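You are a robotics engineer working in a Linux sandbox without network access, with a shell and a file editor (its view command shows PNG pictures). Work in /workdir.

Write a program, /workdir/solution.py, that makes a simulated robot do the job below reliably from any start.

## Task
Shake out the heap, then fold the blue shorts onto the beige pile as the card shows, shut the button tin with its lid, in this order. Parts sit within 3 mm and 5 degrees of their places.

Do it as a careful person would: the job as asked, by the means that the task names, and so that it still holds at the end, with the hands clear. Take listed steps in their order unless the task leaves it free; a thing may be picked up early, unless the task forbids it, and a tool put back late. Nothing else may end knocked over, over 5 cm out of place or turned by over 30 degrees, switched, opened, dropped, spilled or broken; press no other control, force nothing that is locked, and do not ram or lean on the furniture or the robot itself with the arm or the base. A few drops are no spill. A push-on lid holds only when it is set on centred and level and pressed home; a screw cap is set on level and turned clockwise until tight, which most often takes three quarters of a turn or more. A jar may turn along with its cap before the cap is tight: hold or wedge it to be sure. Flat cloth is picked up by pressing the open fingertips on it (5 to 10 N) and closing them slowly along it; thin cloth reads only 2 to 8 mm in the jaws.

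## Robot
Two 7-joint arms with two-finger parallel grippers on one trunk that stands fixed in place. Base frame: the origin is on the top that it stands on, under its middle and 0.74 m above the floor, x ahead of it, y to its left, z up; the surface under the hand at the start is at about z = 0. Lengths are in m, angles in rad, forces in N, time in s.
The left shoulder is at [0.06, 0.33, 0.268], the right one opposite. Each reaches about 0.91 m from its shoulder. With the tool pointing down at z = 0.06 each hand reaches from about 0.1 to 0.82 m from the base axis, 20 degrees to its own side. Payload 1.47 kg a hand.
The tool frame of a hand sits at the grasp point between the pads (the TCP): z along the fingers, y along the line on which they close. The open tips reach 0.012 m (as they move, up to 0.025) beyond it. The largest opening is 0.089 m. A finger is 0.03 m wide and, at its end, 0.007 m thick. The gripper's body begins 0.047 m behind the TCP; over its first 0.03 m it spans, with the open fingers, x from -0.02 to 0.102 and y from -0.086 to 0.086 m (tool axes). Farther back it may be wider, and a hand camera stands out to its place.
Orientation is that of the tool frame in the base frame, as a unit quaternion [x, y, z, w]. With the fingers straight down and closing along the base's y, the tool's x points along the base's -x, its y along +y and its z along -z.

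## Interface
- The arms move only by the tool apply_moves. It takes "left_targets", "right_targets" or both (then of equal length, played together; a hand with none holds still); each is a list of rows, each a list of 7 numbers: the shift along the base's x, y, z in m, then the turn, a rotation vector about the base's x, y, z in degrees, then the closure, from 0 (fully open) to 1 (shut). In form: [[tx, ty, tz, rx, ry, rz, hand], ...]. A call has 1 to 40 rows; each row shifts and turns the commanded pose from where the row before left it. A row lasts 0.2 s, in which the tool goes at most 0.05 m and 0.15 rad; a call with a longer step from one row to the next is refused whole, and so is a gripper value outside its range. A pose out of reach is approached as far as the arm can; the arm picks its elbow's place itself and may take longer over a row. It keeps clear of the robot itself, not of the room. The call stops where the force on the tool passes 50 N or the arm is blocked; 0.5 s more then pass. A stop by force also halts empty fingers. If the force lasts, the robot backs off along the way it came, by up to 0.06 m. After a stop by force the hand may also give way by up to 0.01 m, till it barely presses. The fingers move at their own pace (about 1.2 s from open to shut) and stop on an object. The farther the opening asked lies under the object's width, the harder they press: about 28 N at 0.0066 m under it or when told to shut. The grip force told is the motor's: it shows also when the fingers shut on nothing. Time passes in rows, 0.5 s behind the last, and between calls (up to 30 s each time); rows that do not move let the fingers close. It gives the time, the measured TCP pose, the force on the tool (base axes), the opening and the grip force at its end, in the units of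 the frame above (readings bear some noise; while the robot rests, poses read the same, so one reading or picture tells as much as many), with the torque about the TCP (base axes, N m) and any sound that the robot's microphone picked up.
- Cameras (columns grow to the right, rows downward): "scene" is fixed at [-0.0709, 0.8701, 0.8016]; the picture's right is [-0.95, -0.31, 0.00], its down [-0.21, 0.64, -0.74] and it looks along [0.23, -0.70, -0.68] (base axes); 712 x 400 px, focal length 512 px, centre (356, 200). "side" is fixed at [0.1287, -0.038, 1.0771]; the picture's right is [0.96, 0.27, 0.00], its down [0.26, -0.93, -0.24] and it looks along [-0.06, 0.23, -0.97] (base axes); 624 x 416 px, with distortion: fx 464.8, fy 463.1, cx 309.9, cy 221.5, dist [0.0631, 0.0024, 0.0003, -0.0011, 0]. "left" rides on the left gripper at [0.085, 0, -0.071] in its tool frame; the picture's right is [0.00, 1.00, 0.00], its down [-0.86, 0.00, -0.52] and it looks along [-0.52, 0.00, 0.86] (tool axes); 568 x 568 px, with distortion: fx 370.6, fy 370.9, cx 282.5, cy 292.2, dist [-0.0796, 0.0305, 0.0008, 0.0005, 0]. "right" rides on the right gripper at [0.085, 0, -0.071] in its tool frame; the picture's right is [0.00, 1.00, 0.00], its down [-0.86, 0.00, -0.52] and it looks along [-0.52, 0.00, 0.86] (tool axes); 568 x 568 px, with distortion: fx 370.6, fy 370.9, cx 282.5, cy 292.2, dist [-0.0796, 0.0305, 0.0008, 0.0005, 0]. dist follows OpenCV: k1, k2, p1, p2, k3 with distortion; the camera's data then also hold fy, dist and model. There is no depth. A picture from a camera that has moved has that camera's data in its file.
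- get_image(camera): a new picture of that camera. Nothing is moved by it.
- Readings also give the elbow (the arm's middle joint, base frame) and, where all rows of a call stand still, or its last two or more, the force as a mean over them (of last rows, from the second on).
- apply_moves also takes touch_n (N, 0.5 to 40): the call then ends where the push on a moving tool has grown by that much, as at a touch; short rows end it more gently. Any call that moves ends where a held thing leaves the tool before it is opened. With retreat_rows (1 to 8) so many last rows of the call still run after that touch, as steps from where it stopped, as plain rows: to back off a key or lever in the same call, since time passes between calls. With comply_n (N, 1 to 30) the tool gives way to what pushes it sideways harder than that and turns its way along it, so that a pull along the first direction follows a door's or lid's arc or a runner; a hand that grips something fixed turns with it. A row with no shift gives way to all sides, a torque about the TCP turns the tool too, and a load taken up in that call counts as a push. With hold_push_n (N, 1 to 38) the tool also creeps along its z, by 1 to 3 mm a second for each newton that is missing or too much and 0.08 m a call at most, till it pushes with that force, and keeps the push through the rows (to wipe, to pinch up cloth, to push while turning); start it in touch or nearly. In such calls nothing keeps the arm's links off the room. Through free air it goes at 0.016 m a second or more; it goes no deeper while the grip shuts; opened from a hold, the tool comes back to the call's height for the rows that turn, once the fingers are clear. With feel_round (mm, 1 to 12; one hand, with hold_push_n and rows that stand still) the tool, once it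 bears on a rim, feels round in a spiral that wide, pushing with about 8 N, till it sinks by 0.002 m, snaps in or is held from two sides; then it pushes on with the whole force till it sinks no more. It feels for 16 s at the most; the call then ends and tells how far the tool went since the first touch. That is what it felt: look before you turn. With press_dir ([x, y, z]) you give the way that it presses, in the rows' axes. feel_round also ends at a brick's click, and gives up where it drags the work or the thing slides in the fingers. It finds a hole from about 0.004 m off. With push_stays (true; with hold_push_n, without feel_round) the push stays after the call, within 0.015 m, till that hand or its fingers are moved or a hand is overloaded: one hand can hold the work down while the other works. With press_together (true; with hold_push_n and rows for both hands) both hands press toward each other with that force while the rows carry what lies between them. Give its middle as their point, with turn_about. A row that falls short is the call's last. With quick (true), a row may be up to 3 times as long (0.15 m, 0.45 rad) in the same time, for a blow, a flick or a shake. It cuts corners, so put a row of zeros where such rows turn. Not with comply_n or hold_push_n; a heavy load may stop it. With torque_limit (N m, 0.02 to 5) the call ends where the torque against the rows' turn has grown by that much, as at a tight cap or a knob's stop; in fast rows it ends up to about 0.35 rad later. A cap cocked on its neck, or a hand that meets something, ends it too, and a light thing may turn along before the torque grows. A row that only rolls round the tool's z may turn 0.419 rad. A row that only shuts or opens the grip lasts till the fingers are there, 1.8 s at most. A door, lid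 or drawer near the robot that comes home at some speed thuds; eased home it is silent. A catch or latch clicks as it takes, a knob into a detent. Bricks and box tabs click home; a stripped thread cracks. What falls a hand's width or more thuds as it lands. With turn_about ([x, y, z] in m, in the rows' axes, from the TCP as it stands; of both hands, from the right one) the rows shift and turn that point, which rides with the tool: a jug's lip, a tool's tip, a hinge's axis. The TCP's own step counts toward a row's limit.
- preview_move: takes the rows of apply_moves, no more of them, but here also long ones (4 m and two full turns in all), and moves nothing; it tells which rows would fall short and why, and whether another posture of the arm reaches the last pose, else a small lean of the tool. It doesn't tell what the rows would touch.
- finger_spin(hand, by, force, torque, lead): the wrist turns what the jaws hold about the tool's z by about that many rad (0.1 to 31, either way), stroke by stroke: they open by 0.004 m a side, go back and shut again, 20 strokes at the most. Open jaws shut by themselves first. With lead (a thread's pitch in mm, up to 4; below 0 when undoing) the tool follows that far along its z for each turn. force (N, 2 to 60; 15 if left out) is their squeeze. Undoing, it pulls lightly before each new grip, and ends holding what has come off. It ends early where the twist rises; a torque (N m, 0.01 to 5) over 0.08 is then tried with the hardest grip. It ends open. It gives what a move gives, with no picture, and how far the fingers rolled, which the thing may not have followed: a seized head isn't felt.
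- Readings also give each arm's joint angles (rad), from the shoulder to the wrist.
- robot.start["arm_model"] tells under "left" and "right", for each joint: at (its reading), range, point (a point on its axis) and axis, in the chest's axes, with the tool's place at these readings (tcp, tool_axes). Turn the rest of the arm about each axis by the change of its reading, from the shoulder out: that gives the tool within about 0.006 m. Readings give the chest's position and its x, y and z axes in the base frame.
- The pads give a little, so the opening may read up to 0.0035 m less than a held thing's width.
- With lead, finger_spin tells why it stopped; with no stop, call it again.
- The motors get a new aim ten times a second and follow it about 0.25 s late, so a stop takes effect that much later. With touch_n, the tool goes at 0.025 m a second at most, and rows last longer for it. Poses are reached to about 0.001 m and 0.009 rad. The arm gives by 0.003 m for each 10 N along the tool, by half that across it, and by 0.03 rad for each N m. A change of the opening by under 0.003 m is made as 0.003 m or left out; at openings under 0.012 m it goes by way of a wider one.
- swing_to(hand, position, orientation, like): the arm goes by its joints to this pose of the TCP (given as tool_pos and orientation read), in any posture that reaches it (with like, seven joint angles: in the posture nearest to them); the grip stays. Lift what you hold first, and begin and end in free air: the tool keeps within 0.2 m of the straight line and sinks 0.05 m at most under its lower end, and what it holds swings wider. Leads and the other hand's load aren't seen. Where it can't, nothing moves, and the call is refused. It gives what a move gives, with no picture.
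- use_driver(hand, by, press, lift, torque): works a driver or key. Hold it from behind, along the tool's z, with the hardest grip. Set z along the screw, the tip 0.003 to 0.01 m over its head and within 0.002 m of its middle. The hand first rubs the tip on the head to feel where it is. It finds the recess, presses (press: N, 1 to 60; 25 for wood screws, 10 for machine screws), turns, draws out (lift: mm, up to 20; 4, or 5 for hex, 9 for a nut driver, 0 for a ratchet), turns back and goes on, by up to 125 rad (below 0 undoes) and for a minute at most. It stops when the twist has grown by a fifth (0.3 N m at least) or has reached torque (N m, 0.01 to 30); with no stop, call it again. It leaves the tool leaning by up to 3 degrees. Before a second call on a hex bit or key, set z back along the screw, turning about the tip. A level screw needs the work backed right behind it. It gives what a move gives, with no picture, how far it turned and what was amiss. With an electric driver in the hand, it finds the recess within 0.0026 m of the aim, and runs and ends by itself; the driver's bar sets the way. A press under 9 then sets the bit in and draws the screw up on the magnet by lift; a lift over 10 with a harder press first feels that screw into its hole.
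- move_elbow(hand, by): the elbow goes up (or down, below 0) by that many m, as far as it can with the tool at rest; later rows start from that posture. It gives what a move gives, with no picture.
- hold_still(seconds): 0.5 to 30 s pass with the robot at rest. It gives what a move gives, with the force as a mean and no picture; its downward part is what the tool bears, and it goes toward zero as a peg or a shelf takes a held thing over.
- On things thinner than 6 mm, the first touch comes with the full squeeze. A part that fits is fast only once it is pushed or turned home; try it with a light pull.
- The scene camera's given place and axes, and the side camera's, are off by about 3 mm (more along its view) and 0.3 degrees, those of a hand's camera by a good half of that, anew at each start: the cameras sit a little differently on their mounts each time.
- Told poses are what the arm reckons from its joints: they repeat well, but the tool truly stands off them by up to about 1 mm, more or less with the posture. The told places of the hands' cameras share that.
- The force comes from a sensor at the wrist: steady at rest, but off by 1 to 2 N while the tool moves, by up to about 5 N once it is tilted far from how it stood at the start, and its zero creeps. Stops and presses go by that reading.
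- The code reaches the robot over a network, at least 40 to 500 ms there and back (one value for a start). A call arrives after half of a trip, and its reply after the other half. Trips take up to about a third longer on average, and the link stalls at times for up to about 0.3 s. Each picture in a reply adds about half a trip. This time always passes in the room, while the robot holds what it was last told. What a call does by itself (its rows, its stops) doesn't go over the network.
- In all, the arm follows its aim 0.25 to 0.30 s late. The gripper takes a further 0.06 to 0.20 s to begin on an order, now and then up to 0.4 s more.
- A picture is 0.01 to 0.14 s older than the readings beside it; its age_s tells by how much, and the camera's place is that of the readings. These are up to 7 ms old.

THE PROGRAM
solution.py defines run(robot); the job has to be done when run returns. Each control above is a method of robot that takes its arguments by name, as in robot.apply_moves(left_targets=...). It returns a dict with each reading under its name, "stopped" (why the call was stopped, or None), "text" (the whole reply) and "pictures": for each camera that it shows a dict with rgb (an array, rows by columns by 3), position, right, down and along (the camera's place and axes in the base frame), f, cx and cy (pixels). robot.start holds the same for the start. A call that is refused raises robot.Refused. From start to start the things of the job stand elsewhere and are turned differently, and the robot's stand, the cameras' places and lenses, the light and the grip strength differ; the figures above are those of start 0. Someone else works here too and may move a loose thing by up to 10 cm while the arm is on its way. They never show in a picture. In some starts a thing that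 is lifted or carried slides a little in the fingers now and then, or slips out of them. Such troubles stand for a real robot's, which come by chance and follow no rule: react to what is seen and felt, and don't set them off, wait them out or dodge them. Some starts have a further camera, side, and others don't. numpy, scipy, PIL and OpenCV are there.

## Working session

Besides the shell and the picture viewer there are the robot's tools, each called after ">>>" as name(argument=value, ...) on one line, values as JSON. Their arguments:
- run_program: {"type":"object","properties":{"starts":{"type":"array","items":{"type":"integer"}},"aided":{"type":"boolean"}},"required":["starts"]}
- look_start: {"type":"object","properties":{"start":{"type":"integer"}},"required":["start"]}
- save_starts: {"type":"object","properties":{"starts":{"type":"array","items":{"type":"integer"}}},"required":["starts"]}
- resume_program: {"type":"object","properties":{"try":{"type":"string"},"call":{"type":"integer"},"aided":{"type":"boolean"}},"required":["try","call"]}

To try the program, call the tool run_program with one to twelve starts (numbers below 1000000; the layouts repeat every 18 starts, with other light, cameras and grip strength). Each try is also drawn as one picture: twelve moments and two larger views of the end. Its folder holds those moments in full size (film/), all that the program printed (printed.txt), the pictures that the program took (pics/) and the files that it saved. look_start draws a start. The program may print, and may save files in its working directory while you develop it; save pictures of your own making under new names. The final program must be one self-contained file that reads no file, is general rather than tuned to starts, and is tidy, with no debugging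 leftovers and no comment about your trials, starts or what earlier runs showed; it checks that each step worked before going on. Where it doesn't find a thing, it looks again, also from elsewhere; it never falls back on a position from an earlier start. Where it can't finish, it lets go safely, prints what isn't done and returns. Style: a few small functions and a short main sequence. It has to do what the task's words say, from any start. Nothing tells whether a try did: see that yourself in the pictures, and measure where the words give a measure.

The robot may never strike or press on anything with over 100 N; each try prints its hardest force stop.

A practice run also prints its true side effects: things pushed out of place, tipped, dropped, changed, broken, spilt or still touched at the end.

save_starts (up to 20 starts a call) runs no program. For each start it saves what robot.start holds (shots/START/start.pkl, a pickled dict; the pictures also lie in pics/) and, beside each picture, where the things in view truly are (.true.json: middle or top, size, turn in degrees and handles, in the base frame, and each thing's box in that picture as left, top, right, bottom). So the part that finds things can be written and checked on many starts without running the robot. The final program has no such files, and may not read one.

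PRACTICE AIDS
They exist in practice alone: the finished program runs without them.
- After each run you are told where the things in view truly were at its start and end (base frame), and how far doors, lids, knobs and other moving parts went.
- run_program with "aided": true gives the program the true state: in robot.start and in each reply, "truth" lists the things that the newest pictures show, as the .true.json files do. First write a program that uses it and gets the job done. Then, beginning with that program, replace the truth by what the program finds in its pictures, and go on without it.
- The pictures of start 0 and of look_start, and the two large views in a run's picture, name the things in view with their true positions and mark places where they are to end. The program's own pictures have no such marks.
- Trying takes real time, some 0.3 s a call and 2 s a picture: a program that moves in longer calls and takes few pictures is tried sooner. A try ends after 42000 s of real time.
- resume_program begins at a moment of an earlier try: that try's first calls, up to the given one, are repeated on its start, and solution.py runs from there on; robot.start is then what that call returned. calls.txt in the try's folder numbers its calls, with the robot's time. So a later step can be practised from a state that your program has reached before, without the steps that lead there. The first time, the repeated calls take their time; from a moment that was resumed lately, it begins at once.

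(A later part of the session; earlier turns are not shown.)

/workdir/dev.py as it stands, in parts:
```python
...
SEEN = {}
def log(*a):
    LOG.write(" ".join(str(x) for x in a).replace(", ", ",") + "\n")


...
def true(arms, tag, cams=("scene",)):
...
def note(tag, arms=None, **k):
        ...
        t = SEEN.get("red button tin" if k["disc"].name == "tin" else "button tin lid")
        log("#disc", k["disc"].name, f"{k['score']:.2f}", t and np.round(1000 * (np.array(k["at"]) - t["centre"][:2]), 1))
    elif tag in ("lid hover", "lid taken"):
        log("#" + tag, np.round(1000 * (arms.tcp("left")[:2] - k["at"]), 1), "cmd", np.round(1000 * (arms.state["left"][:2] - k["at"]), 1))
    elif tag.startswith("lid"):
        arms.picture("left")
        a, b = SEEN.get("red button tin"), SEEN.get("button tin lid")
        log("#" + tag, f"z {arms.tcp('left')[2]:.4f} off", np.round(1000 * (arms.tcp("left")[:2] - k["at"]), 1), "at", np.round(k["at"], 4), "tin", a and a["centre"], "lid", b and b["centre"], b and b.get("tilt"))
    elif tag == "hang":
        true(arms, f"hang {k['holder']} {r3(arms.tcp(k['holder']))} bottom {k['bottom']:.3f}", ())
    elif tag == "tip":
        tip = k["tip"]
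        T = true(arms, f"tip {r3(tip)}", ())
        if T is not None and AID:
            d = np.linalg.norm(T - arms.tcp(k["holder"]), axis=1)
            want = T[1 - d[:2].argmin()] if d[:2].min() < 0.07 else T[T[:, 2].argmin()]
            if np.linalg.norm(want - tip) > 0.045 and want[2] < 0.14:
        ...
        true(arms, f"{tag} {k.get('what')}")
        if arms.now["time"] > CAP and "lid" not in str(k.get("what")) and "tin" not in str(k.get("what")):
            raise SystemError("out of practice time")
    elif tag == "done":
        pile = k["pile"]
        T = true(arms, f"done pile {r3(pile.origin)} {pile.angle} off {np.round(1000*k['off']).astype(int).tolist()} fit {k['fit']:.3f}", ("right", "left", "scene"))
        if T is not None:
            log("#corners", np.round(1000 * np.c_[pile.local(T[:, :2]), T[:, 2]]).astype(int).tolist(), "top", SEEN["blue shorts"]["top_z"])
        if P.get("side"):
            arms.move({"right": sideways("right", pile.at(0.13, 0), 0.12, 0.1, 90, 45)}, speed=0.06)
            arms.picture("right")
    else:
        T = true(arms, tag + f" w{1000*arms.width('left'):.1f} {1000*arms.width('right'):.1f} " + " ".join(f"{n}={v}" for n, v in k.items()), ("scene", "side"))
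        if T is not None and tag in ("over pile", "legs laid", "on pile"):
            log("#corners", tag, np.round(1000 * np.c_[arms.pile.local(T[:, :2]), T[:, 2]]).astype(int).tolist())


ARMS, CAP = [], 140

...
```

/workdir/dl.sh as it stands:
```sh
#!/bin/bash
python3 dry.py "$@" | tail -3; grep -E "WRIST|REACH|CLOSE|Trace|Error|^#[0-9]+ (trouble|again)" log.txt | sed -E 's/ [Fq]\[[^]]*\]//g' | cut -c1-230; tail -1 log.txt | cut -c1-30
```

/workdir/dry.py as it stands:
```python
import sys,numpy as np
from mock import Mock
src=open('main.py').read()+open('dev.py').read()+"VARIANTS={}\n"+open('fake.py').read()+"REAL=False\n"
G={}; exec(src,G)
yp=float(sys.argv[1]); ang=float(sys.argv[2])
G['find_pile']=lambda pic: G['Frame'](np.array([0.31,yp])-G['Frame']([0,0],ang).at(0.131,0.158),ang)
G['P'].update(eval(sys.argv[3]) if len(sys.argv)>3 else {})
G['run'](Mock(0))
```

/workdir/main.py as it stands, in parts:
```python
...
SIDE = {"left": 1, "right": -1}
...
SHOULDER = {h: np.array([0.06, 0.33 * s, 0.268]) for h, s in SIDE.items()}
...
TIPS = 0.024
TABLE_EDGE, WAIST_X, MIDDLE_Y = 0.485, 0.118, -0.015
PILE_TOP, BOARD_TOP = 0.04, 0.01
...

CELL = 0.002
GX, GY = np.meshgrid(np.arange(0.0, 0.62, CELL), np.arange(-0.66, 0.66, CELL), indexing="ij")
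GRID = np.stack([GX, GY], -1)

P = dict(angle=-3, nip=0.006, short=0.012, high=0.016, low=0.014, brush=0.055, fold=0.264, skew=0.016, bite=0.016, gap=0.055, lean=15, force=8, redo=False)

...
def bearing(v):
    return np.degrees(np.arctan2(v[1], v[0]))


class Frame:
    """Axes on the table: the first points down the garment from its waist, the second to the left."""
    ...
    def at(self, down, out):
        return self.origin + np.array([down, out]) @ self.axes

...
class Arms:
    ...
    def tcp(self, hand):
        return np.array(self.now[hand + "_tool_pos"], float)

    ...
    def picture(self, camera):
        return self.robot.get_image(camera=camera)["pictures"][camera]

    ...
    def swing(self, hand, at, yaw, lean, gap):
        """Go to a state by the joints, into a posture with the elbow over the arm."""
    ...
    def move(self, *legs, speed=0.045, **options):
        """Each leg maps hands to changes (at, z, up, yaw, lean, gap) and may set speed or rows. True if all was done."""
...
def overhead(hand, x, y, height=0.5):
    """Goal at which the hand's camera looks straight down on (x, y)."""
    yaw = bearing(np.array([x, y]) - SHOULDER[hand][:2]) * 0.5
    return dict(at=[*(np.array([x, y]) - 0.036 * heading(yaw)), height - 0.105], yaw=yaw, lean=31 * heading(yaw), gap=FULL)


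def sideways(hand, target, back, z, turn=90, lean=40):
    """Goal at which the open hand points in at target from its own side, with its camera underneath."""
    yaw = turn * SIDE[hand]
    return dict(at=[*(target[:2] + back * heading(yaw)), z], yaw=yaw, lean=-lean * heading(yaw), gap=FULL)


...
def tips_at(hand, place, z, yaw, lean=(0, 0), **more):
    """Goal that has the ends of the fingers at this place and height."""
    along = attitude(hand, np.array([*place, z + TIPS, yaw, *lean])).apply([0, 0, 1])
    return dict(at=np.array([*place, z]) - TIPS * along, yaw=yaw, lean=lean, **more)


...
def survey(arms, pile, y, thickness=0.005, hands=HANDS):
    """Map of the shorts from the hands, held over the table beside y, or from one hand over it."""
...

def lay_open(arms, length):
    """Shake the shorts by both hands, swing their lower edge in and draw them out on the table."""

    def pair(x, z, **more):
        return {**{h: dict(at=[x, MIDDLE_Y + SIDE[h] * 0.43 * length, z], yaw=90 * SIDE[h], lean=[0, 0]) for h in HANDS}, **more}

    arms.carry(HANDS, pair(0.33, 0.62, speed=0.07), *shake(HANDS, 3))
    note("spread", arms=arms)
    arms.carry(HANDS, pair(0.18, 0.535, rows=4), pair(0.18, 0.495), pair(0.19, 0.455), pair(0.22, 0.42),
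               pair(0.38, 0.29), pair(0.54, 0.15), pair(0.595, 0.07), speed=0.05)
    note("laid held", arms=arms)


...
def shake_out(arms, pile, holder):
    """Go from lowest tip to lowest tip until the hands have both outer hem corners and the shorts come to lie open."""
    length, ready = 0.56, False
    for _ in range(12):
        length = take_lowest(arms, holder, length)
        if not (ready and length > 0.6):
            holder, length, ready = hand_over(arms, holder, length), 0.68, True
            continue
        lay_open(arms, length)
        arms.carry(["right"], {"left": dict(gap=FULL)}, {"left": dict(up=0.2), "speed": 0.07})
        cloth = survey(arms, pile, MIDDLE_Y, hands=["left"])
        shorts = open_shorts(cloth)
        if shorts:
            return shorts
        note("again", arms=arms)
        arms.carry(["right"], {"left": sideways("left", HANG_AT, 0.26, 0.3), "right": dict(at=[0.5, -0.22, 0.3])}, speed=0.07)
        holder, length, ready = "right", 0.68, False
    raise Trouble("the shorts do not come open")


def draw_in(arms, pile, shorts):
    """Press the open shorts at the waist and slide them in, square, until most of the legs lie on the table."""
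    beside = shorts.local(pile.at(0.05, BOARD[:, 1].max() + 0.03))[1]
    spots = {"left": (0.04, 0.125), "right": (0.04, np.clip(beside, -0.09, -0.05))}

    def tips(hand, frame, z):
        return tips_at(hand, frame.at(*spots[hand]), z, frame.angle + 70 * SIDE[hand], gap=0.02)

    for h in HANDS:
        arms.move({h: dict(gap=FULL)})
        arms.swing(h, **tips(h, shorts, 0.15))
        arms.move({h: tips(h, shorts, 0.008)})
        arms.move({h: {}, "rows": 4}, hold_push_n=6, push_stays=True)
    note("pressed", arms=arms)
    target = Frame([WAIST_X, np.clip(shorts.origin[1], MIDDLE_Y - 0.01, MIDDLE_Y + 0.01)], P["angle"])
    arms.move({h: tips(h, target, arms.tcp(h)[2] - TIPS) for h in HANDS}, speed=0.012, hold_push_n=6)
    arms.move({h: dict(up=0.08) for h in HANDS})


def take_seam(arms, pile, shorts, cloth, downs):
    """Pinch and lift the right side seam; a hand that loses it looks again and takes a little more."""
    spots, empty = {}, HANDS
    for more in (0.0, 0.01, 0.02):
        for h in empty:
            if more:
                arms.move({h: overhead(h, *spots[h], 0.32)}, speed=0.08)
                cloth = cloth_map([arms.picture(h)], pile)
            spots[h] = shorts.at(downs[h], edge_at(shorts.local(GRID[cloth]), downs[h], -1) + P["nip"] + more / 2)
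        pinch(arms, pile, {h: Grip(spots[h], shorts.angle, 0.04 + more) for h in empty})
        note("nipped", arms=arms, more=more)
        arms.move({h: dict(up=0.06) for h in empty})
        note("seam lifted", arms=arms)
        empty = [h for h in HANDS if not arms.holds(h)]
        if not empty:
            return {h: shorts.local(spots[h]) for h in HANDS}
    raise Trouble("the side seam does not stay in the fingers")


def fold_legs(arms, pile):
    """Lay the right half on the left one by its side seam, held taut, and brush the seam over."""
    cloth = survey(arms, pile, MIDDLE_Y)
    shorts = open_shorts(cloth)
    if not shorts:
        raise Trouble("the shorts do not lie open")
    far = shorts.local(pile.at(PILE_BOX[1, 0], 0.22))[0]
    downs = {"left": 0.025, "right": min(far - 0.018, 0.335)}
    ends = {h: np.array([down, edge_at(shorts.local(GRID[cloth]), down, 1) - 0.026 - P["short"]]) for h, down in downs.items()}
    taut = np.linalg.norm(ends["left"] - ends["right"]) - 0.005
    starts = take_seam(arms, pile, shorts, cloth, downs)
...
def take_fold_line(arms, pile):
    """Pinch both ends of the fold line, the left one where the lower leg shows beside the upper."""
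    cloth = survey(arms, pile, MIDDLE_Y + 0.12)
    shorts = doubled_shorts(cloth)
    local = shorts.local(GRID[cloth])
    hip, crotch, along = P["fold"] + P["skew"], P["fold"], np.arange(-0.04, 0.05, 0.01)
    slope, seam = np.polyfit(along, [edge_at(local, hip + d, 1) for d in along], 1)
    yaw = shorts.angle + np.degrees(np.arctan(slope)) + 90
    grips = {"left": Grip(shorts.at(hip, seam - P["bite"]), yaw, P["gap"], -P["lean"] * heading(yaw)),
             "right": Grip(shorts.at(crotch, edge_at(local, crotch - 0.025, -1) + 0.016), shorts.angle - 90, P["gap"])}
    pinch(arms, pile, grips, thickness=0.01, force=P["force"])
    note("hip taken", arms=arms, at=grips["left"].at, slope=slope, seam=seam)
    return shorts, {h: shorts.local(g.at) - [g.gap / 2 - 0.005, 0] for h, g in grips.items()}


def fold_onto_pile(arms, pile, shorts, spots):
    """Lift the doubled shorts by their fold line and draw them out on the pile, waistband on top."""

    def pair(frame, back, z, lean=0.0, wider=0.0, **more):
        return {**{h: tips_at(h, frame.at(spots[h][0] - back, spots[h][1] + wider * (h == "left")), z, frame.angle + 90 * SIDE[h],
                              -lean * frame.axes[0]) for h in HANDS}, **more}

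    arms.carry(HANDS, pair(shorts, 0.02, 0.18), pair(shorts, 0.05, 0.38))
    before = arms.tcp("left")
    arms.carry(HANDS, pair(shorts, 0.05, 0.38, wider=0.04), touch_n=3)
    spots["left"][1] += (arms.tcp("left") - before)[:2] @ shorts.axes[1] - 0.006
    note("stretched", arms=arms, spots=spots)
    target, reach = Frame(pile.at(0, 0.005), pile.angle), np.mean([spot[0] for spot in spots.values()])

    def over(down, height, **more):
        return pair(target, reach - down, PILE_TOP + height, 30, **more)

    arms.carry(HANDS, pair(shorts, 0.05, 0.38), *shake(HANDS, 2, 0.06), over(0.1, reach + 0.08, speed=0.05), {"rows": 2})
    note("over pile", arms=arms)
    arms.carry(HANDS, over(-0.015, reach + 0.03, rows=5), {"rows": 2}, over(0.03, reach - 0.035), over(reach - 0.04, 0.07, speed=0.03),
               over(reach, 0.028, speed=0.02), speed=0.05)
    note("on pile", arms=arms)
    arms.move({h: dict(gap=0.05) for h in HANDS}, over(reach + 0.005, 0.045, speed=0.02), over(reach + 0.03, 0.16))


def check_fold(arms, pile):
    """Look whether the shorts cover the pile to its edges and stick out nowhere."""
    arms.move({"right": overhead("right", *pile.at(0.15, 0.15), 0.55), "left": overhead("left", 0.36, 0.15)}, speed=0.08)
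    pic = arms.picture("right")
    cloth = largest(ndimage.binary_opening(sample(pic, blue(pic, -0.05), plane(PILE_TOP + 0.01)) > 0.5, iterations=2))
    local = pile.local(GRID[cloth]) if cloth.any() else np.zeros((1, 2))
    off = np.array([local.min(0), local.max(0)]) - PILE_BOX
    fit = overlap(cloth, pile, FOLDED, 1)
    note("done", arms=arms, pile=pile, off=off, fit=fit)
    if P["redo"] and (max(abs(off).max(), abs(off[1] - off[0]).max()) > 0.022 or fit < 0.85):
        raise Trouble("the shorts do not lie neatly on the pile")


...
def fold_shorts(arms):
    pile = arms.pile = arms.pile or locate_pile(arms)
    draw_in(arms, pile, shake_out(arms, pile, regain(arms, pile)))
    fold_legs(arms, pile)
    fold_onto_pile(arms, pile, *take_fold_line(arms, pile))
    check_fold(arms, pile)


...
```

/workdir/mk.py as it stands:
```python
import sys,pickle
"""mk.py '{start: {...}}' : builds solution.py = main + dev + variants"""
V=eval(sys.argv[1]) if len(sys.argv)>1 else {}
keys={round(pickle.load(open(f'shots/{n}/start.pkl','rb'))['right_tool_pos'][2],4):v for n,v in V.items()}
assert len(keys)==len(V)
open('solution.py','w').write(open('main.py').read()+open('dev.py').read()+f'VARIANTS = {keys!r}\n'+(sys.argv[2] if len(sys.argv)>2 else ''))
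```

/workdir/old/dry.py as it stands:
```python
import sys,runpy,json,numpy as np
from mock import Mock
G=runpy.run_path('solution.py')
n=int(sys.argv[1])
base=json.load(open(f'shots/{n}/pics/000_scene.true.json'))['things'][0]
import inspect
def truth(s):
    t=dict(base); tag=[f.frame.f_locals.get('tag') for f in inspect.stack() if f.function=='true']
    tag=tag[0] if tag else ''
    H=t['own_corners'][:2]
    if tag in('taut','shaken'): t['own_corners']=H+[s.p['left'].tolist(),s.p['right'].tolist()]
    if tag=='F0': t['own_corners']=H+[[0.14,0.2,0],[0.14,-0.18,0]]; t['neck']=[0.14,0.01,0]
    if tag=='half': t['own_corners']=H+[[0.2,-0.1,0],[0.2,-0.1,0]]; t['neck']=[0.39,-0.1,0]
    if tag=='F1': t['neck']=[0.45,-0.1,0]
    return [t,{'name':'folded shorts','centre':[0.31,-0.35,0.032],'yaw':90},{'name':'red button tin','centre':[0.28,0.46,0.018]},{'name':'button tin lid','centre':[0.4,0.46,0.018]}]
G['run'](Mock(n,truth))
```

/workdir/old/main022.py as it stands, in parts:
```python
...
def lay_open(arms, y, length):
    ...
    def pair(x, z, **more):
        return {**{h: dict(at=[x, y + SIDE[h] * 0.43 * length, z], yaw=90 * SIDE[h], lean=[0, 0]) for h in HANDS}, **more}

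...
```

```bash
cd /workdir; python3 - <<'E'
s=open('main.py').read()
def rep(a,b,n=1):
    global s
    assert s.count(a)==n,(a,s.count(a))
    s=s.replace(a,b)
rep("TABLE_EDGE, WAIST_X, MIDDLE_Y = 0.485, 0.118, -0.015","TABLE_EDGE, WAIST_X = 0.485, 0.118")
rep("short=0.012, high=0.016, low=0.014, brush=0.055, fold=0.264","short=0.018, high=0.035, low=0.018, brush=0.055, fold=0.254")
rep("redo=False","redo=True")
rep('''
CELL = 0.002''','''PATS = ((0.25, 0.04), (0.25, 0.13), (0.25, 0.22), (0.195, 0.22), (0.195, 0.13), (0.195, 0.04), (0.14, 0.04), (0.14, 0.12),
        (0.14, 0.2), (0.085, 0.175), (0.025, 0.16), (0.085, 0.04), (0.025, 0.035))

CELL = 0.002''')
rep('''def lay_open(arms, length):''','''def centre_line(pile):
    """Where the middle of the open shorts is to lie, so that their right side seam comes well onto the pile."""
    return np.clip(pile.at(0.25, 0)[1] + 0.47, -0.04, -0.015)


def lay_open(arms, y, length):''')
rep("at=[x, MIDDLE_Y + SIDE[h] * 0.43 * length, z]","at=[x, y + SIDE[h] * 0.43 * length, z]")
rep("lay_open(arms, length)\n        arms.carry","lay_open(arms, centre_line(pile), length)\n        arms.carry")
rep("survey(arms, pile, MIDDLE_Y, hands","survey(arms, pile, centre_line(pile), hands")
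rep("np.clip(shorts.origin[1], MIDDLE_Y - 0.01, MIDDLE_Y + 0.01)]","centre_line(pile) + np.clip(shorts.origin[1] - centre_line(pile), -0.01, 0.01)]")
rep("survey(arms, pile, MIDDLE_Y)","survey(arms, pile, centre_line(pile))")
rep("survey(arms, pile, MIDDLE_Y + 0.12)","survey(arms, pile, centre_line(pile) + 0.12)")
rep("for more in (0.0, 0.01, 0.02):","for more in (0.0, 0.01, 0.02, 0.03):")
rep("Frame(pile.at(0, 0.005), pile.angle), np.mean","Frame(pile.at(0.012, -0.004), pile.angle + 2), np.mean")
rep('''def check_fold(arms, pile):''','''def pat_flat(arms, pile):
    """Press the folded shorts down along their folds and seams."""
    arms.move({"left": overhead("left", 0.36, 0.15)}, speed=0.08)
    arms.swing("right", **tips_at("right", pile.at(*PATS[0]), 0.2, 0, gap=0.04))
    for spot in PATS:
        place = pile.at(*spot)
        over, on = (tips_at("right", place, PILE_TOP + z, bearing(place - SHOULDER["right"][:2])) for z in (0.06, 0.018))
        arms.move({"right": dict(z=over["at"][2])}, {"right": over}, {}, {"right": on})
        arms.move({"right": {}, "rows": 4}, hold_push_n=10)
        note("pat", arms=arms, spot=spot)
    arms.move({"right": dict(up=0.1)})


def check_fold(arms, pile):''')
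rep('''take_fold_line(arms, pile))
    check_fold''','''take_fold_line(arms, pile))
    pat_flat(arms, pile)
    check_fold''')
rep('''0.55), "left": overhead("left", 0.36, 0.15)}, speed=0.08)''','''0.55)}, speed=0.08)''')
open('main.py','w').write(s)
d=open('dev.py').read()
d=d.replace('''    elif tag == "hang":''','''    elif tag == "pat":
        if k["spot"] == PATS[0]:
            arms.picture("scene")
        log("#pat", k["spot"], f"{arms.tcp('right')[2] - TIPS:.3f}", arms.now["right_ft_force"], SEEN.get("blue shorts", {}).get("top_z"))
    elif tag == "hang":''')
d=d.replace('''        if P.get("side"):
            arms.move({"right": sideways("right", pile.at(0.13, 0), 0.12, 0.1, 90, 45)}, speed=0.06)
            arms.picture("right")''','''        if P.get("side", True):
            c = pile.at(0.14, 0.155)
            arms.move({"left": sideways("left", c, 0.26, 0.2, 110, 45), "right": overhead("right", 0.36, -0.5, 0.55)}, speed=0.07)
            arms.move({"left": dict(z=0.11)})
            true(arms, "side", ("left",))
            arms.move({"left": dict(z=0.25)}, {"left": overhead("left", 0.36, 0.15)}, speed=0.07)''')
d=d.replace("ARMS, CAP = [], 140","ARMS, CAP = [], 330")
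open('dev.py','w').write(d)
E
grep -n MIDDLE_Y main.py dev.py fake.py; ./dl.sh -0.375 -2 "{'redo':False}";  ./dl.sh -0.37 8 "{'redo':False}"; ./dl.sh -0.26 -8 "{'redo':False}"; grep -A1 "#pat" log.txt | grep -o "q\[.*" | cut -c1-60 | head -14
```

```text
finished
  #70 t108.5 r4 | l [0.133,-0.216,0.044] w3.0 | r [0.437,-0.314,0.074] w3.0 WRIST left 0.32 at [ 0.13 -0.21  0.11]
  #79 t120.0 r4 | l [0.155,0.096,0.059] w3.0 | r [0.458,0.161,0.059] w3.0 WRIST left 0.33 at [ 0.13 -0.19  0.12]
  #140 t212.0 r7 | l [0.23,-0.134,0.2] w3.0 | r [0.325,-0.491,0.445] w3.0 WRIST left -0.21 at [ 0.23 -0.13  0.2 ]
  #141 t213.4 r7 | l [0.23,-0.134,0.11] w3.0 WRIST left -0.55 at [ 0.23 -0.13  0.11]
  #143 t216.7 r8 | l [0.325,0.16,0.395] w3.0 WRIST left 0.31 at [ 0.25 -0.07  0.28]
  #147 t221.5 r8 | r [0.325,-0
finished
  #70 t108.5 r4 | l [0.133,-0.216,0.044] w3.0 | r [0.424,-0.311,0.074] w3.0 WRIST left 0.32 at [ 0.13 -0.21  0.11]
  #79 t119.8 r4 | l [0.155,0.096,0.059] w3.0 | r [0.444,0.161,0.059] w3.0 WRIST left 0.33 at [ 0.13 -0.19  0.12]
  #140 t211.4 r7 | l [0.23,-0.127,0.2] w3.0 | r [0.325,-0.491,0.445] w3.0 WRIST left -0.21 at [ 0.23 -0.13  0.2 ]
  #141 t212.8 r7 | l [0.23,-0.127,0.11] w3.0 WRIST left -0.56 at [ 0.23 -0.13  0.11]
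  #143 t216.1 r7 | l [0.325,0.16,0.395] w3.0 WRIST left 0.31 at [ 0.25 -0.06  0.28]
  #147 t220.9 r8 | r [0.325,-0
finished
  #70 t108.7 r4 | l [0.133,-0.192,0.044] w3.0 | r [0.438,-0.29,0.074] w3.0 WRIST left 0.29 at [ 0.13 -0.18  0.11]
  #79 t120.2 r4 | l [0.155,0.122,0.059] w3.0 | r [0.459,0.187,0.059] w3.0 WRIST left 0.31 at [ 0.13 -0.17  0.12]
  #140 t211.6 r7 | l [0.23,-0.02,0.2] w3.0 | r [0.325,-0.491,0.445] w3.0 WRIST left -0.12 at [ 0.23 -0.02  0.2 ]
  #141 t213.0 r7 | l [0.23,-0.02,0.11] w3.0 WRIST left -0.65 at [ 0.23 -0.02  0.11]
  #143 t216.3 r7 | l [0.325,0.16,0.395] w3.0 WRIST left 0.31 at [0.24 0.   0.27]
  #147 t221.1 r7 | r [0.325,-0
q[0.07,-0.08,0.0,2.61,0.0,0.61,-0.0] 
q[0.3,0.01,0.0,2.51,0.0,0.63,-0.0] 
q[0.36,-0.15,0.0,2.68,0.0,0.61,-0.0] 
q[0.11,-0.26,-0.0,2.79,-0.0,0.61,0.0] 
q[-0.18,-0.29,-0.0,2.82,-0.0,0.61,0.0] 
q[-0.2,-0.53,-0.0,3.0,-0.0,0.68,0.0] 
q[0.12,-0.49,0.0,2.97,0.0,0.66,-0.0] 
q[0.39,-0.35,0.0,2.87,0.0,0.62,-0.0] 
q[0.42,-0.64,0.0,3.06,0.0,0.72,-0.0] 
q[0.54,-0.9,0.0,3.16,0.0,0.97,-0.0] 
q[-0.21,-0.85,-0.0,3.15,-0.0,0.86,0.0] 
q[-0.28,-0.93,-0.0,3.15,-0.0,1.12,0.0] 
q[-0.28,-1.42,0.0,3.03,-0.0,1.54,0.0] 
```

```bash
cd /workdir; sed -i 's/sideways("left", c, 0.26, 0.2, 110, 45)/sideways("left", c, 0.26, 0.2, 80, 45)/' dev.py; ./dl.sh -0.26 -8 "{'redo':False}" | cut -c1-150; python3 mk.py; python3 -c "import ast;ast.parse(open('/workdir/solution.py').read())"
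```

```text
finished
  #70 t108.7 r4 | l [0.133,-0.192,0.044] w3.0 | r [0.438,-0.29,0.074] w3.0 WRIST left 0.29 at [ 0.13 -0.18  0.11]
  #79 t120.2 r4 | l [0.155,0.122,0.059] w3.0 | r [0.459,0.187,0.059] w3.0 WRIST left 0.31 at [ 0.13 -0.17  0.12]
  #147 t220.3 r8 | r [0.325,-0
```

>>> run_program(starts=[37,44,51,38,40,42,43,45,46,36,48,52], aided=true)

```text
start 37: the program ran to its end; ended at 375 s after 277 calls; force stops 3, the hardest at 50 N; side effects: blue shorts is still touched; picture: runs/027_start37/film.png
truly, at the start (base frame, m): blue shorts middle [0.283, 0.048, 0.029], its own corners (two of the hem, then the upper outer ends) [[0.33, 0.018, 0.001], [0.31, 0.113, 0.001], [0.295, 0.149, 0.036], [0.327, 0.046, 0.003]], the middle of its top edge [0.266, 0.133, 0.042], 20% lying open; red button tin middle [0.28, 0.463, 0.018], turned 74.0 degrees; button tin lid middle [0.424, 0.44, 0.016], turned 74.0 degrees; red band t-shirt middle [0.023, 0.573, 0.037], its own corners (two of the hem, then the upper outer ends) [[-0.036, 0.547, 0.001], [0.015, 0.594, 0.001], [0.129, 0.561, 0.006], [0.049, 0.532, 0.001]], the middle of its top edge [0.035, 0.559, 0.076], 16% lying open
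truly, at the end (base frame, m): blue shorts middle [0.336, -0.16, 0.136], its own corners (two of the hem, then the upper outer ends) [[0.328, -0.243, 0.459], [0.262, 0.078, 0.015], [0.371, -0.065, 0.004], [0.288, -0.288, 0.069]], the middle of its top edge [0.384, -0.207, 0.01], 21% lying open; red button tin middle [0.28, 0.463, 0.018], turned 74.0 degrees; button tin lid middle [0.424, 0.44, 0.016], turned 74.0 degrees
ended: SystemError('out of practice time')

start 44: the program ran to its end; ended at 576 s after 361 calls; force stops 0; side effects: none; picture: runs/027_start44/film.png
truly, at the start (base frame, m): blue shorts middle [0.285, 0.035, 0.031], its own corners (two of the hem, then the upper outer ends) [[0.333, 0.023, 0.001], [0.321, 0.154, 0.002], [0.218, 0.158, 0.006], [0.196, 0.008, 0.004]], the middle of its top edge [0.26, 0.102, 0.001], 18% lying open; red button tin middle [0.295, 0.497, 0.018], turned 83.0 degrees; button tin lid middle [0.401, 0.433, 0.016], turned 76.0 degrees; red band t-shirt middle [0.023, 0.573, 0.037], its own corners (two of the hem, then the upper outer ends) [[-0.036, 0.547, 0.001], [0.015, 0.594, 0.001], [0.129, 0.561, 0.006], [0.049, 0.532, 0.001]], the middle of its top edge [0.035, 0.559, 0.076], 16% lying open
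truly, at the end (base frame, m): blue shorts middle [0.338, -0.387, 0.05], its own corners (two of the hem, then the upper outer ends) [[0.318, -0.264, 0.041], [0.299, -0.214, 0.038], [0.18, -0.326, 0.046], [0.195, -0.354, 0.063]], the middle of its top edge [0.19, -0.522, 0.043], 30% lying open; red button tin middle [0.295, 0.497, 0.018], turned 83.0 degrees; button tin lid middle [0.294, 0.497, 0.032], turned 76.0 degrees; lid mat middle [0.401, 0.433, 0.004], turned 76.0 degrees; red band t-shirt middle [0.023, 0.573, 0.037], its own corners (two of the hem, then the upper outer ends) [[-0.036, 0.547, 0.001], [0.015, 0.594, 0.001], [0.129, 0.561, 0.006], [0.049, 0.532, 0.001]], the middle of its top edge [0.035, 0.559, 0.076], 16% lying open; folded shorts middle [0.327, -0.37, 0.032], turned 95.0 degrees; folded shorts middle [0.319, -0.364, 0.016], turned 93.0 degrees; linen board middle [0.319, -0.366, 0.004], turned 94.0 degrees
finished

start 51: the program ran to its end; ended at 277 s after 195 calls; force stops 1, the hardest at 50 N; side effects: none; picture: runs/027_start51/film.png
truly, at the start (base frame, m): blue shorts middle [0.277, 0.072, 0.029], its own corners (two of the hem, then the upper outer ends) [[0.23, 0.101, 0.001], [0.251, 0.007, 0.001], [0.265, -0.029, 0.036], [0.233, 0.074, 0.003]], the middle of its top edge [0.295, -0.014, 0.042], 20% lying open; red button tin middle [0.29, 0.439, 0.018], turned 104.0 degrees; button tin lid middle [0.404, 0.509, 0.016], turned 65.0 degrees; lid mat middle [0.404, 0.509, 0.004], turned 65.0 degrees
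truly, at the end (base frame, m): blue shorts middle [0.336, -0.394, 0.049], its own corners (two of the hem, then the upper outer ends) [[0.269, -0.272, 0.041], [0.269, -0.23, 0.055], [0.185, -0.33, 0.041], [0.206, -0.331, 0.065]], the middle of its top edge [0.183, -0.51, 0.054], 32% lying open; red button tin middle [0.291, 0.439, 0.018], turned 104.0 degrees; button tin lid middle [0.29, 0.439, 0.032], turned 65.0 degrees; lid mat middle [0.404, 0.509, 0.004], turned 65.0 degrees; red band t-shirt middle [0.023, 0.573, 0.037], its own corners (two of the hem, then the upper outer ends) [[-0.036, 0.547, 0.001], [0.015, 0.594, 0.001], [0.129, 0.561, 0.006], [0.049, 0.532, 0.001]], the middle of its top edge [0.035, 0.559, 0.076], 16% lying open; folded shorts middle [0.325, -0.364, 0.032], turned 88.0 degrees; folded shorts middle [0.319, -0.357, 0.016], turned 86.0 degrees; linen board middle [0.319, -0.359, 0.004], turned 87.0 degrees
finished

start 38: the program ran to its end; ended at 390 s after 275 calls; force stops 0; side effects: blue shorts is still touched; picture: runs/027_start38/film.png
truly, at the start (base frame, m): blue shorts middle [0.283, 0.048, 0.029], its own corners (two of the hem, then the upper outer ends) [[0.33, 0.018, 0.001], [0.31, 0.113, 0.001], [0.295, 0.149, 0.036], [0.327, 0.046, 0.003]], the middle of its top edge [0.266, 0.133, 0.042], 20% lying open; red button tin middle [0.28, 0.472, 0.018], turned 106.0 degrees; button tin lid middle [0.429, 0.473, 0.016], turned 102.0 degrees; lid mat middle [0.429, 0.473, 0.004], turned 102.0 degrees
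truly, at the end (base frame, m): blue shorts middle [0.351, 0.135, 0.225], its own corners (two of the hem, then the upper outer ends) [[0.35, 0.144, 0.416], [0.341, 0.202, 0.409], [0.364, 0.133, 0.05], [0.421, 0.216, 0.008]], the middle of its top edge [0.299, 0.15, 0.004], 8% lying open; red button tin middle [0.28, 0.472, 0.018], turned 106.0 degrees; button tin lid middle [0.429, 0.473, 0.016], turned 102.0 degrees
ended: SystemError('out of practice time')

start 40: the program ran to its end; ended at 361 s after 255 calls; force stops 0; side effects: none; picture: runs/027_start40/film.png
truly, at the start (base frame, m): blue shorts middle [0.285, 0.035, 0.031], its own corners (two of the hem, then the upper outer ends) [[0.333, 0.023, 0.001], [0.321, 0.154, 0.002], [0.218, 0.158, 0.006], [0.196, 0.008, 0.004]], the middle of its top edge [0.26, 0.102, 0.001], 18% lying open; red button tin middle [0.253, 0.478, 0.018], turned 65.0 degrees; button tin lid middle [0.375, 0.494, 0.016], turned 58.0 degrees; red band t-shirt middle [0.023, 0.573, 0.037], its own corners (two of the hem, then the upper outer ends) [[-0.036, 0.547, 0.001], [0.015, 0.594, 0.001], [0.129, 0.561, 0.006], [0.049, 0.532, 0.001]], the middle of its top edge [0.035, 0.559, 0.076], 16% lying open
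truly, at the end (base frame, m): blue shorts middle [0.324, -0.375, 0.05], its own corners (two of the hem, then the upper outer ends) [[0.238, -0.207, 0.026], [0.218, -0.318, 0.046], [0.189, -0.355, 0.067], [0.178, -0.325, 0.05]], the middle of its top edge [0.197, -0.51, 0.042], 32% lying open; red button tin middle [0.253, 0.478, 0.018], turned 65.0 degrees; button tin lid middle [0.375, 0.494, 0.016], turned 58.0 degrees; folded shorts middle [0.309, -0.361, 0.032], turned 98.0 degrees; folded shorts middle [0.306, -0.353, 0.016], turned 95.0 degrees
ended: SystemError('out of practice time')

start 42: the program ran to its end; ended at 285 s after 195 calls; force stops 0; side effects: none; picture: runs/027_start42/film.png
truly, at the start (base frame, m): blue shorts middle [0.277, 0.072, 0.029], its own corners (two of the hem, then the upper outer ends) [[0.23, 0.101, 0.001], [0.251, 0.007, 0.001], [0.265, -0.029, 0.036], [0.233, 0.074, 0.003]], the middle of its top edge [0.295, -0.014, 0.042], 20% lying open; red button tin middle [0.263, 0.483, 0.018], turned 94.0 degrees; button tin lid middle [0.355, 0.462, 0.016], turned 82.0 degrees; red band t-shirt middle [0.023, 0.573, 0.037], its own corners (two of the hem, then the upper outer ends) [[-0.036, 0.547, 0.001], [0.015, 0.594, 0.001], [0.129, 0.561, 0.006], [0.049, 0.532, 0.001]], the middle of its top edge [0.035, 0.559, 0.076], 16% lying open
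truly, at the end (base frame, m): blue shorts middle [0.325, -0.374, 0.05], its own corners (two of the hem, then the upper outer ends) [[0.261, -0.256, 0.042], [0.271, -0.19, 0.04], [0.176, -0.305, 0.04], [0.19, -0.339, 0.06]], the middle of its top edge [0.18, -0.504, 0.043], 32% lying open; red button tin middle [0.265, 0.484, 0.018], turned 94.0 degrees; button tin lid middle [0.265, 0.483, 0.032], turned 84.0 degrees; lid mat middle [0.355, 0.462, 0.004], turned 82.0 degrees; red band t-shirt middle [0.023, 0.573, 0.037], its own corners (two of the hem, then the upper outer ends) [[-0.036, 0.547, 0.001], [0.015, 0.594, 0.001], [0.129, 0.561, 0.006], [0.049, 0.532, 0.001]], the middle of its top edge [0.035, 0.559, 0.076], 16% lying open; folded shorts middle [0.315, -0.357, 0.032], turned 90.0 degrees; folded shorts middle [0.308, -0.351, 0.016], turned 87.0 degrees
finished

start 43: the program ran to its end; ended at 654 s after 403 calls; force stops 0; side effects: none; picture: runs/027_start43/film.png
truly, at the start (base frame, m): blue shorts middle [0.283, 0.048, 0.029], its own corners (two of the hem, then the upper outer ends) [[0.33, 0.018, 0.001], [0.31, 0.113, 0.001], [0.295, 0.149, 0.036], [0.327, 0.046, 0.003]], the middle of its top edge [0.266, 0.133, 0.042], 20% lying open; red button tin middle [0.257, 0.46, 0.018], turned 69.0 degrees; button tin lid middle [0.367, 0.451, 0.016], turned 100.0 degrees; red band t-shirt middle [0.023, 0.573, 0.037], its own corners (two of the hem, then the upper outer ends) [[-0.036, 0.547, 0.001], [0.015, 0.594, 0.001], [0.129, 0.561, 0.006], [0.049, 0.532, 0.001]], the middle of its top edge [0.035, 0.559, 0.076], 16% lying open
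truly, at the end (base frame, m): blue shorts middle [0.337, -0.325, 0.05], its own corners (two of the hem, then the upper outer ends) [[0.317, -0.219, 0.041], [0.244, -0.162, 0.045], [0.184, -0.278, 0.043], [0.198, -0.283, 0.065]], the middle of its top edge [0.198, -0.454, 0.053], 30% lying open; red button tin middle [0.259, 0.462, 0.018], turned 69.0 degrees; button tin lid middle [0.259, 0.462, 0.032], turned 100.0 degrees; lid mat middle [0.367, 0.451, 0.004], turned 100.0 degrees; red band t-shirt middle [0.023, 0.573, 0.037], its own corners (two of the hem, then the upper outer ends) [[-0.036, 0.547, 0.001], [0.015, 0.594, 0.001], [0.129, 0.561, 0.006], [0.049, 0.532, 0.001]], the middle of its top edge [0.035, 0.559, 0.076], 16% lying open; folded shorts middle [0.322, -0.301, 0.032], turned 93.0 degrees
finished

start 45: the program ran to its end; ended at 427 s after 348 calls; force stops 0; side effects: none; picture: runs/027_start45/film.png
truly, at the start (base frame, m): blue shorts middle [0.285, 0.035, 0.031], its own corners (two of the hem, then the upper outer ends) [[0.333, 0.024, 0.001], [0.321, 0.154, 0.002], [0.218, 0.158, 0.006], [0.196, 0.008, 0.004]], the middle of its top edge [0.26, 0.102, 0.001], 18% lying open; red button tin middle [0.273, 0.445, 0.018], turned 90.0 degrees; button tin lid middle [0.424, 0.466, 0.016], turned 92.0 degrees; red band t-shirt middle [0.023, 0.573, 0.037], its own corners (two of the hem, then the upper outer ends) [[-0.036, 0.547, 0.001], [0.014, 0.594, 0.001], [0.128, 0.561, 0.006], [0.049, 0.532, 0.001]], the middle of its top edge [0.035, 0.559, 0.076], 16% lying open
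truly, at the end (base frame, m): blue shorts middle [0.323, -0.385, 0.05], its own corners (two of the hem, then the upper outer ends) [[0.291, -0.261, 0.041], [0.277, -0.197, 0.051], [0.183, -0.301, 0.048], [0.185, -0.339, 0.059]], the middle of its top edge [0.168, -0.495, 0.042], 31% lying open; red button tin middle [0.274, 0.445, 0.018], turned 90.0 degrees; button tin lid middle [0.275, 0.445, 0.032], turned 92.0 degrees; lid mat middle [0.424, 0.466, 0.004], turned 92.0 degrees; red band t-shirt middle [0.023, 0.573, 0.037], its own corners (two of the hem, then the upper outer ends) [[-0.036, 0.547, 0.001], [0.014, 0.594, 0.001], [0.128, 0.561, 0.006], [0.049, 0.532, 0.001]], the middle of its top edge [0.035, 0.559, 0.076], 16% lying open; folded shorts middle [0.311, -0.36, 0.032], turned 83.0 degrees; folded shorts middle [0.305, -0.353, 0.016], turned 81.0 degrees; linen board middle [0.304, -0.356, 0.004], turned 82.0 degrees
finished

start 46: the program ran to its end; ended at 350 s after 244 calls; force stops 0; side effects: none; picture: runs/027_start46/film.png
truly, at the start (base frame, m): blue shorts middle [0.277, 0.072, 0.029], its own corners (two of the hem, then the upper outer ends) [[0.23, 0.101, 0.001], [0.251, 0.007, 0.001], [0.265, -0.029, 0.036], [0.233, 0.074, 0.003]], the middle of its top edge [0.295, -0.014, 0.042], 20% lying open; red button tin middle [0.292, 0.499, 0.018], turned 74.0 degrees; button tin lid middle [0.428, 0.5, 0.016], turned 100.0 degrees; lid mat middle [0.428, 0.5, 0.004], turned 100.0 degrees
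truly, at the end (base frame, m): blue shorts middle [0.335, -0.39, 0.05], its own corners (two of the hem, then the upper outer ends) [[0.301, -0.266, 0.042], [0.265, -0.236, 0.042], [0.182, -0.351, 0.048], [0.194, -0.361, 0.058]], the middle of its top edge [0.198, -0.539, 0.046], 32% lying open; red button tin middle [0.292, 0.499, 0.018], turned 75.0 degrees; button tin lid middle [0.291, 0.499, 0.032], turned 100.0 degrees; lid mat middle [0.428, 0.5, 0.004], turned 100.0 degrees; red band t-shirt middle [0.023, 0.573, 0.037], its own corners (two of the hem, then the upper outer ends) [[-0.036, 0.547, 0.001], [0.015, 0.594, 0.001], [0.129, 0.561, 0.006], [0.049, 0.532, 0.001]], the middle of its top edge [0.035, 0.559, 0.076], 16% lying open; folded shorts middle [0.32, -0.373, 0.032], turned 93.0 degrees; folded shorts middle [0.313, -0.368, 0.016], turned 91.0 degrees; linen board middle [0.314, -0.37, 0.004], turned 92.0 degrees
finished

start 36: the program ran to its end; ended at 587 s after 357 calls; force stops 0; side effects: none; picture: runs/027_start36/film.png
truly, at the start (base frame, m): blue shorts middle [0.283, 0.048, 0.029], its own corners (two of the hem, then the upper outer ends) [[0.33, 0.018, 0.001], [0.31, 0.113, 0.001], [0.295, 0.149, 0.036], [0.327, 0.046, 0.003]], the middle of its top edge [0.266, 0.133, 0.042], 20% lying open; red button tin middle [0.3, 0.502, 0.018], turned 54.0 degrees; button tin lid middle [0.396, 0.44, 0.016], turned 83.0 degrees; red band t-shirt middle [0.023, 0.573, 0.037], its own corners (two of the hem, then the upper outer ends) [[-0.036, 0.547, 0.001], [0.015, 0.594, 0.001], [0.129, 0.561, 0.006], [0.049, 0.532, 0.001]], the middle of its top edge [0.035, 0.559, 0.076], 16% lying open
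truly, at the end (base frame, m): blue shorts middle [0.323, -0.282, 0.049], its own corners (two of the hem, then the upper outer ends) [[0.299, -0.14, 0.041], [0.277, -0.097, 0.02], [0.173, -0.221, 0.042], [0.19, -0.243, 0.06]], the middle of its top edge [0.172, -0.415, 0.047], 32% lying open; red button tin middle [0.303, 0.502, 0.018], turned 55.0 degrees; button tin lid middle [0.302, 0.502, 0.032], turned 84.0 degrees; lid mat middle [0.396, 0.44, 0.004], turned 83.0 degrees; red band t-shirt middle [0.023, 0.573, 0.037], its own corners (two of the hem, then the upper outer ends) [[-0.036, 0.547, 0.001], [0.015, 0.594, 0.001], [0.129, 0.561, 0.006], [0.049, 0.532, 0.001]], the middle of its top edge [0.035, 0.559, 0.076], 16% lying open
finished

start 48: the program ran to its end; ended at 448 s after 243 calls; force stops 0; side effects: blue shorts is still touched; picture: runs/027_start48/film.png
truly, at the start (base frame, m): blue shorts middle [0.283, 0.048, 0.029], its own corners (two of the hem, then the upper outer ends) [[0.33, 0.018, 0.001], [0.31, 0.113, 0.001], [0.295, 0.149, 0.036], [0.327, 0.046, 0.003]], the middle of its top edge [0.266, 0.133, 0.042], 20% lying open; red button tin middle [0.263, 0.492, 0.018], turned 114.0 degrees; button tin lid middle [0.378, 0.444, 0.016], turned 90.0 degrees; lid mat middle [0.378, 0.444, 0.004], turned 90.0 degrees
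truly, at the end (base frame, m): blue shorts middle [0.45, -0.056, 0.014], its own corners (two of the hem, then the upper outer ends) [[0.596, -0.287, 0.057], [0.563, 0.155, -0.161], [0.422, -0.064, 0.001], [0.355, -0.228, 0.056]], the middle of its top edge [0.499, -0.163, 0.032], 33% lying open; red button tin middle [0.263, 0.492, 0.018], turned 114.0 degrees; button tin lid middle [0.378, 0.444, 0.016], turned 90.0 degrees; folded shorts middle [0.306, -0.317, 0.032], turned 84.0 degrees; folded shorts middle [0.299, -0.311, 0.016], turned 81.0 degrees; linen board middle [0.299, -0.314, 0.004], turned 82.0 degrees
ended: SystemError('out of practice time')

start 52: the program ran to its end; ended at 370 s after 215 calls; force stops 0; side effects: none; picture: runs/027_start52/film.png
truly, at the start (base frame, m): blue shorts middle [0.277, 0.072, 0.029], its own corners (two of the hem, then the upper outer ends) [[0.23, 0.101, 0.001], [0.251, 0.007, 0.001], [0.265, -0.029, 0.036], [0.233, 0.074, 0.003]], the middle of its top edge [0.295, -0.014, 0.042], 20% lying open; red button tin middle [0.28, 0.468, 0.018], turned 98.0 degrees; button tin lid middle [0.415, 0.505, 0.016], turned 115.0 degrees; red band t-shirt middle [0.023, 0.573, 0.037], its own corners (two of the hem, then the upper outer ends) [[-0.036, 0.547, 0.001], [0.015, 0.594, 0.001], [0.129, 0.561, 0.006], [0.049, 0.532, 0.001]], the middle of its top edge [0.035, 0.559, 0.076], 16% lying open
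truly, at the end (base frame, m): blue shorts middle [0.33, -0.307, 0.05], its own corners (two of the hem, then the upper outer ends) [[0.297, -0.193, 0.041], [0.272, -0.149, 0.043], [0.171, -0.269, 0.035], [0.191, -0.287, 0.065]], the middle of its top edge [0.202, -0.463, 0.049], 32% lying open; red button tin middle [0.28, 0.468, 0.018], turned 98.0 degrees; button tin lid middle [0.28, 0.468, 0.032], turned 115.0 degrees; lid mat middle [0.415, 0.505, 0.004], turned 115.0 degrees; red band t-shirt middle [0.023, 0.573, 0.037], its own corners (two of the hem, then the upper outer ends) [[-0.036, 0.547, 0.001], [0.015, 0.594, 0.001], [0.129, 0.561, 0.006], [0.049, 0.532, 0.001]], the middle of its top edge [0.035, 0.559, 0.076], 16% lying open
finished
```

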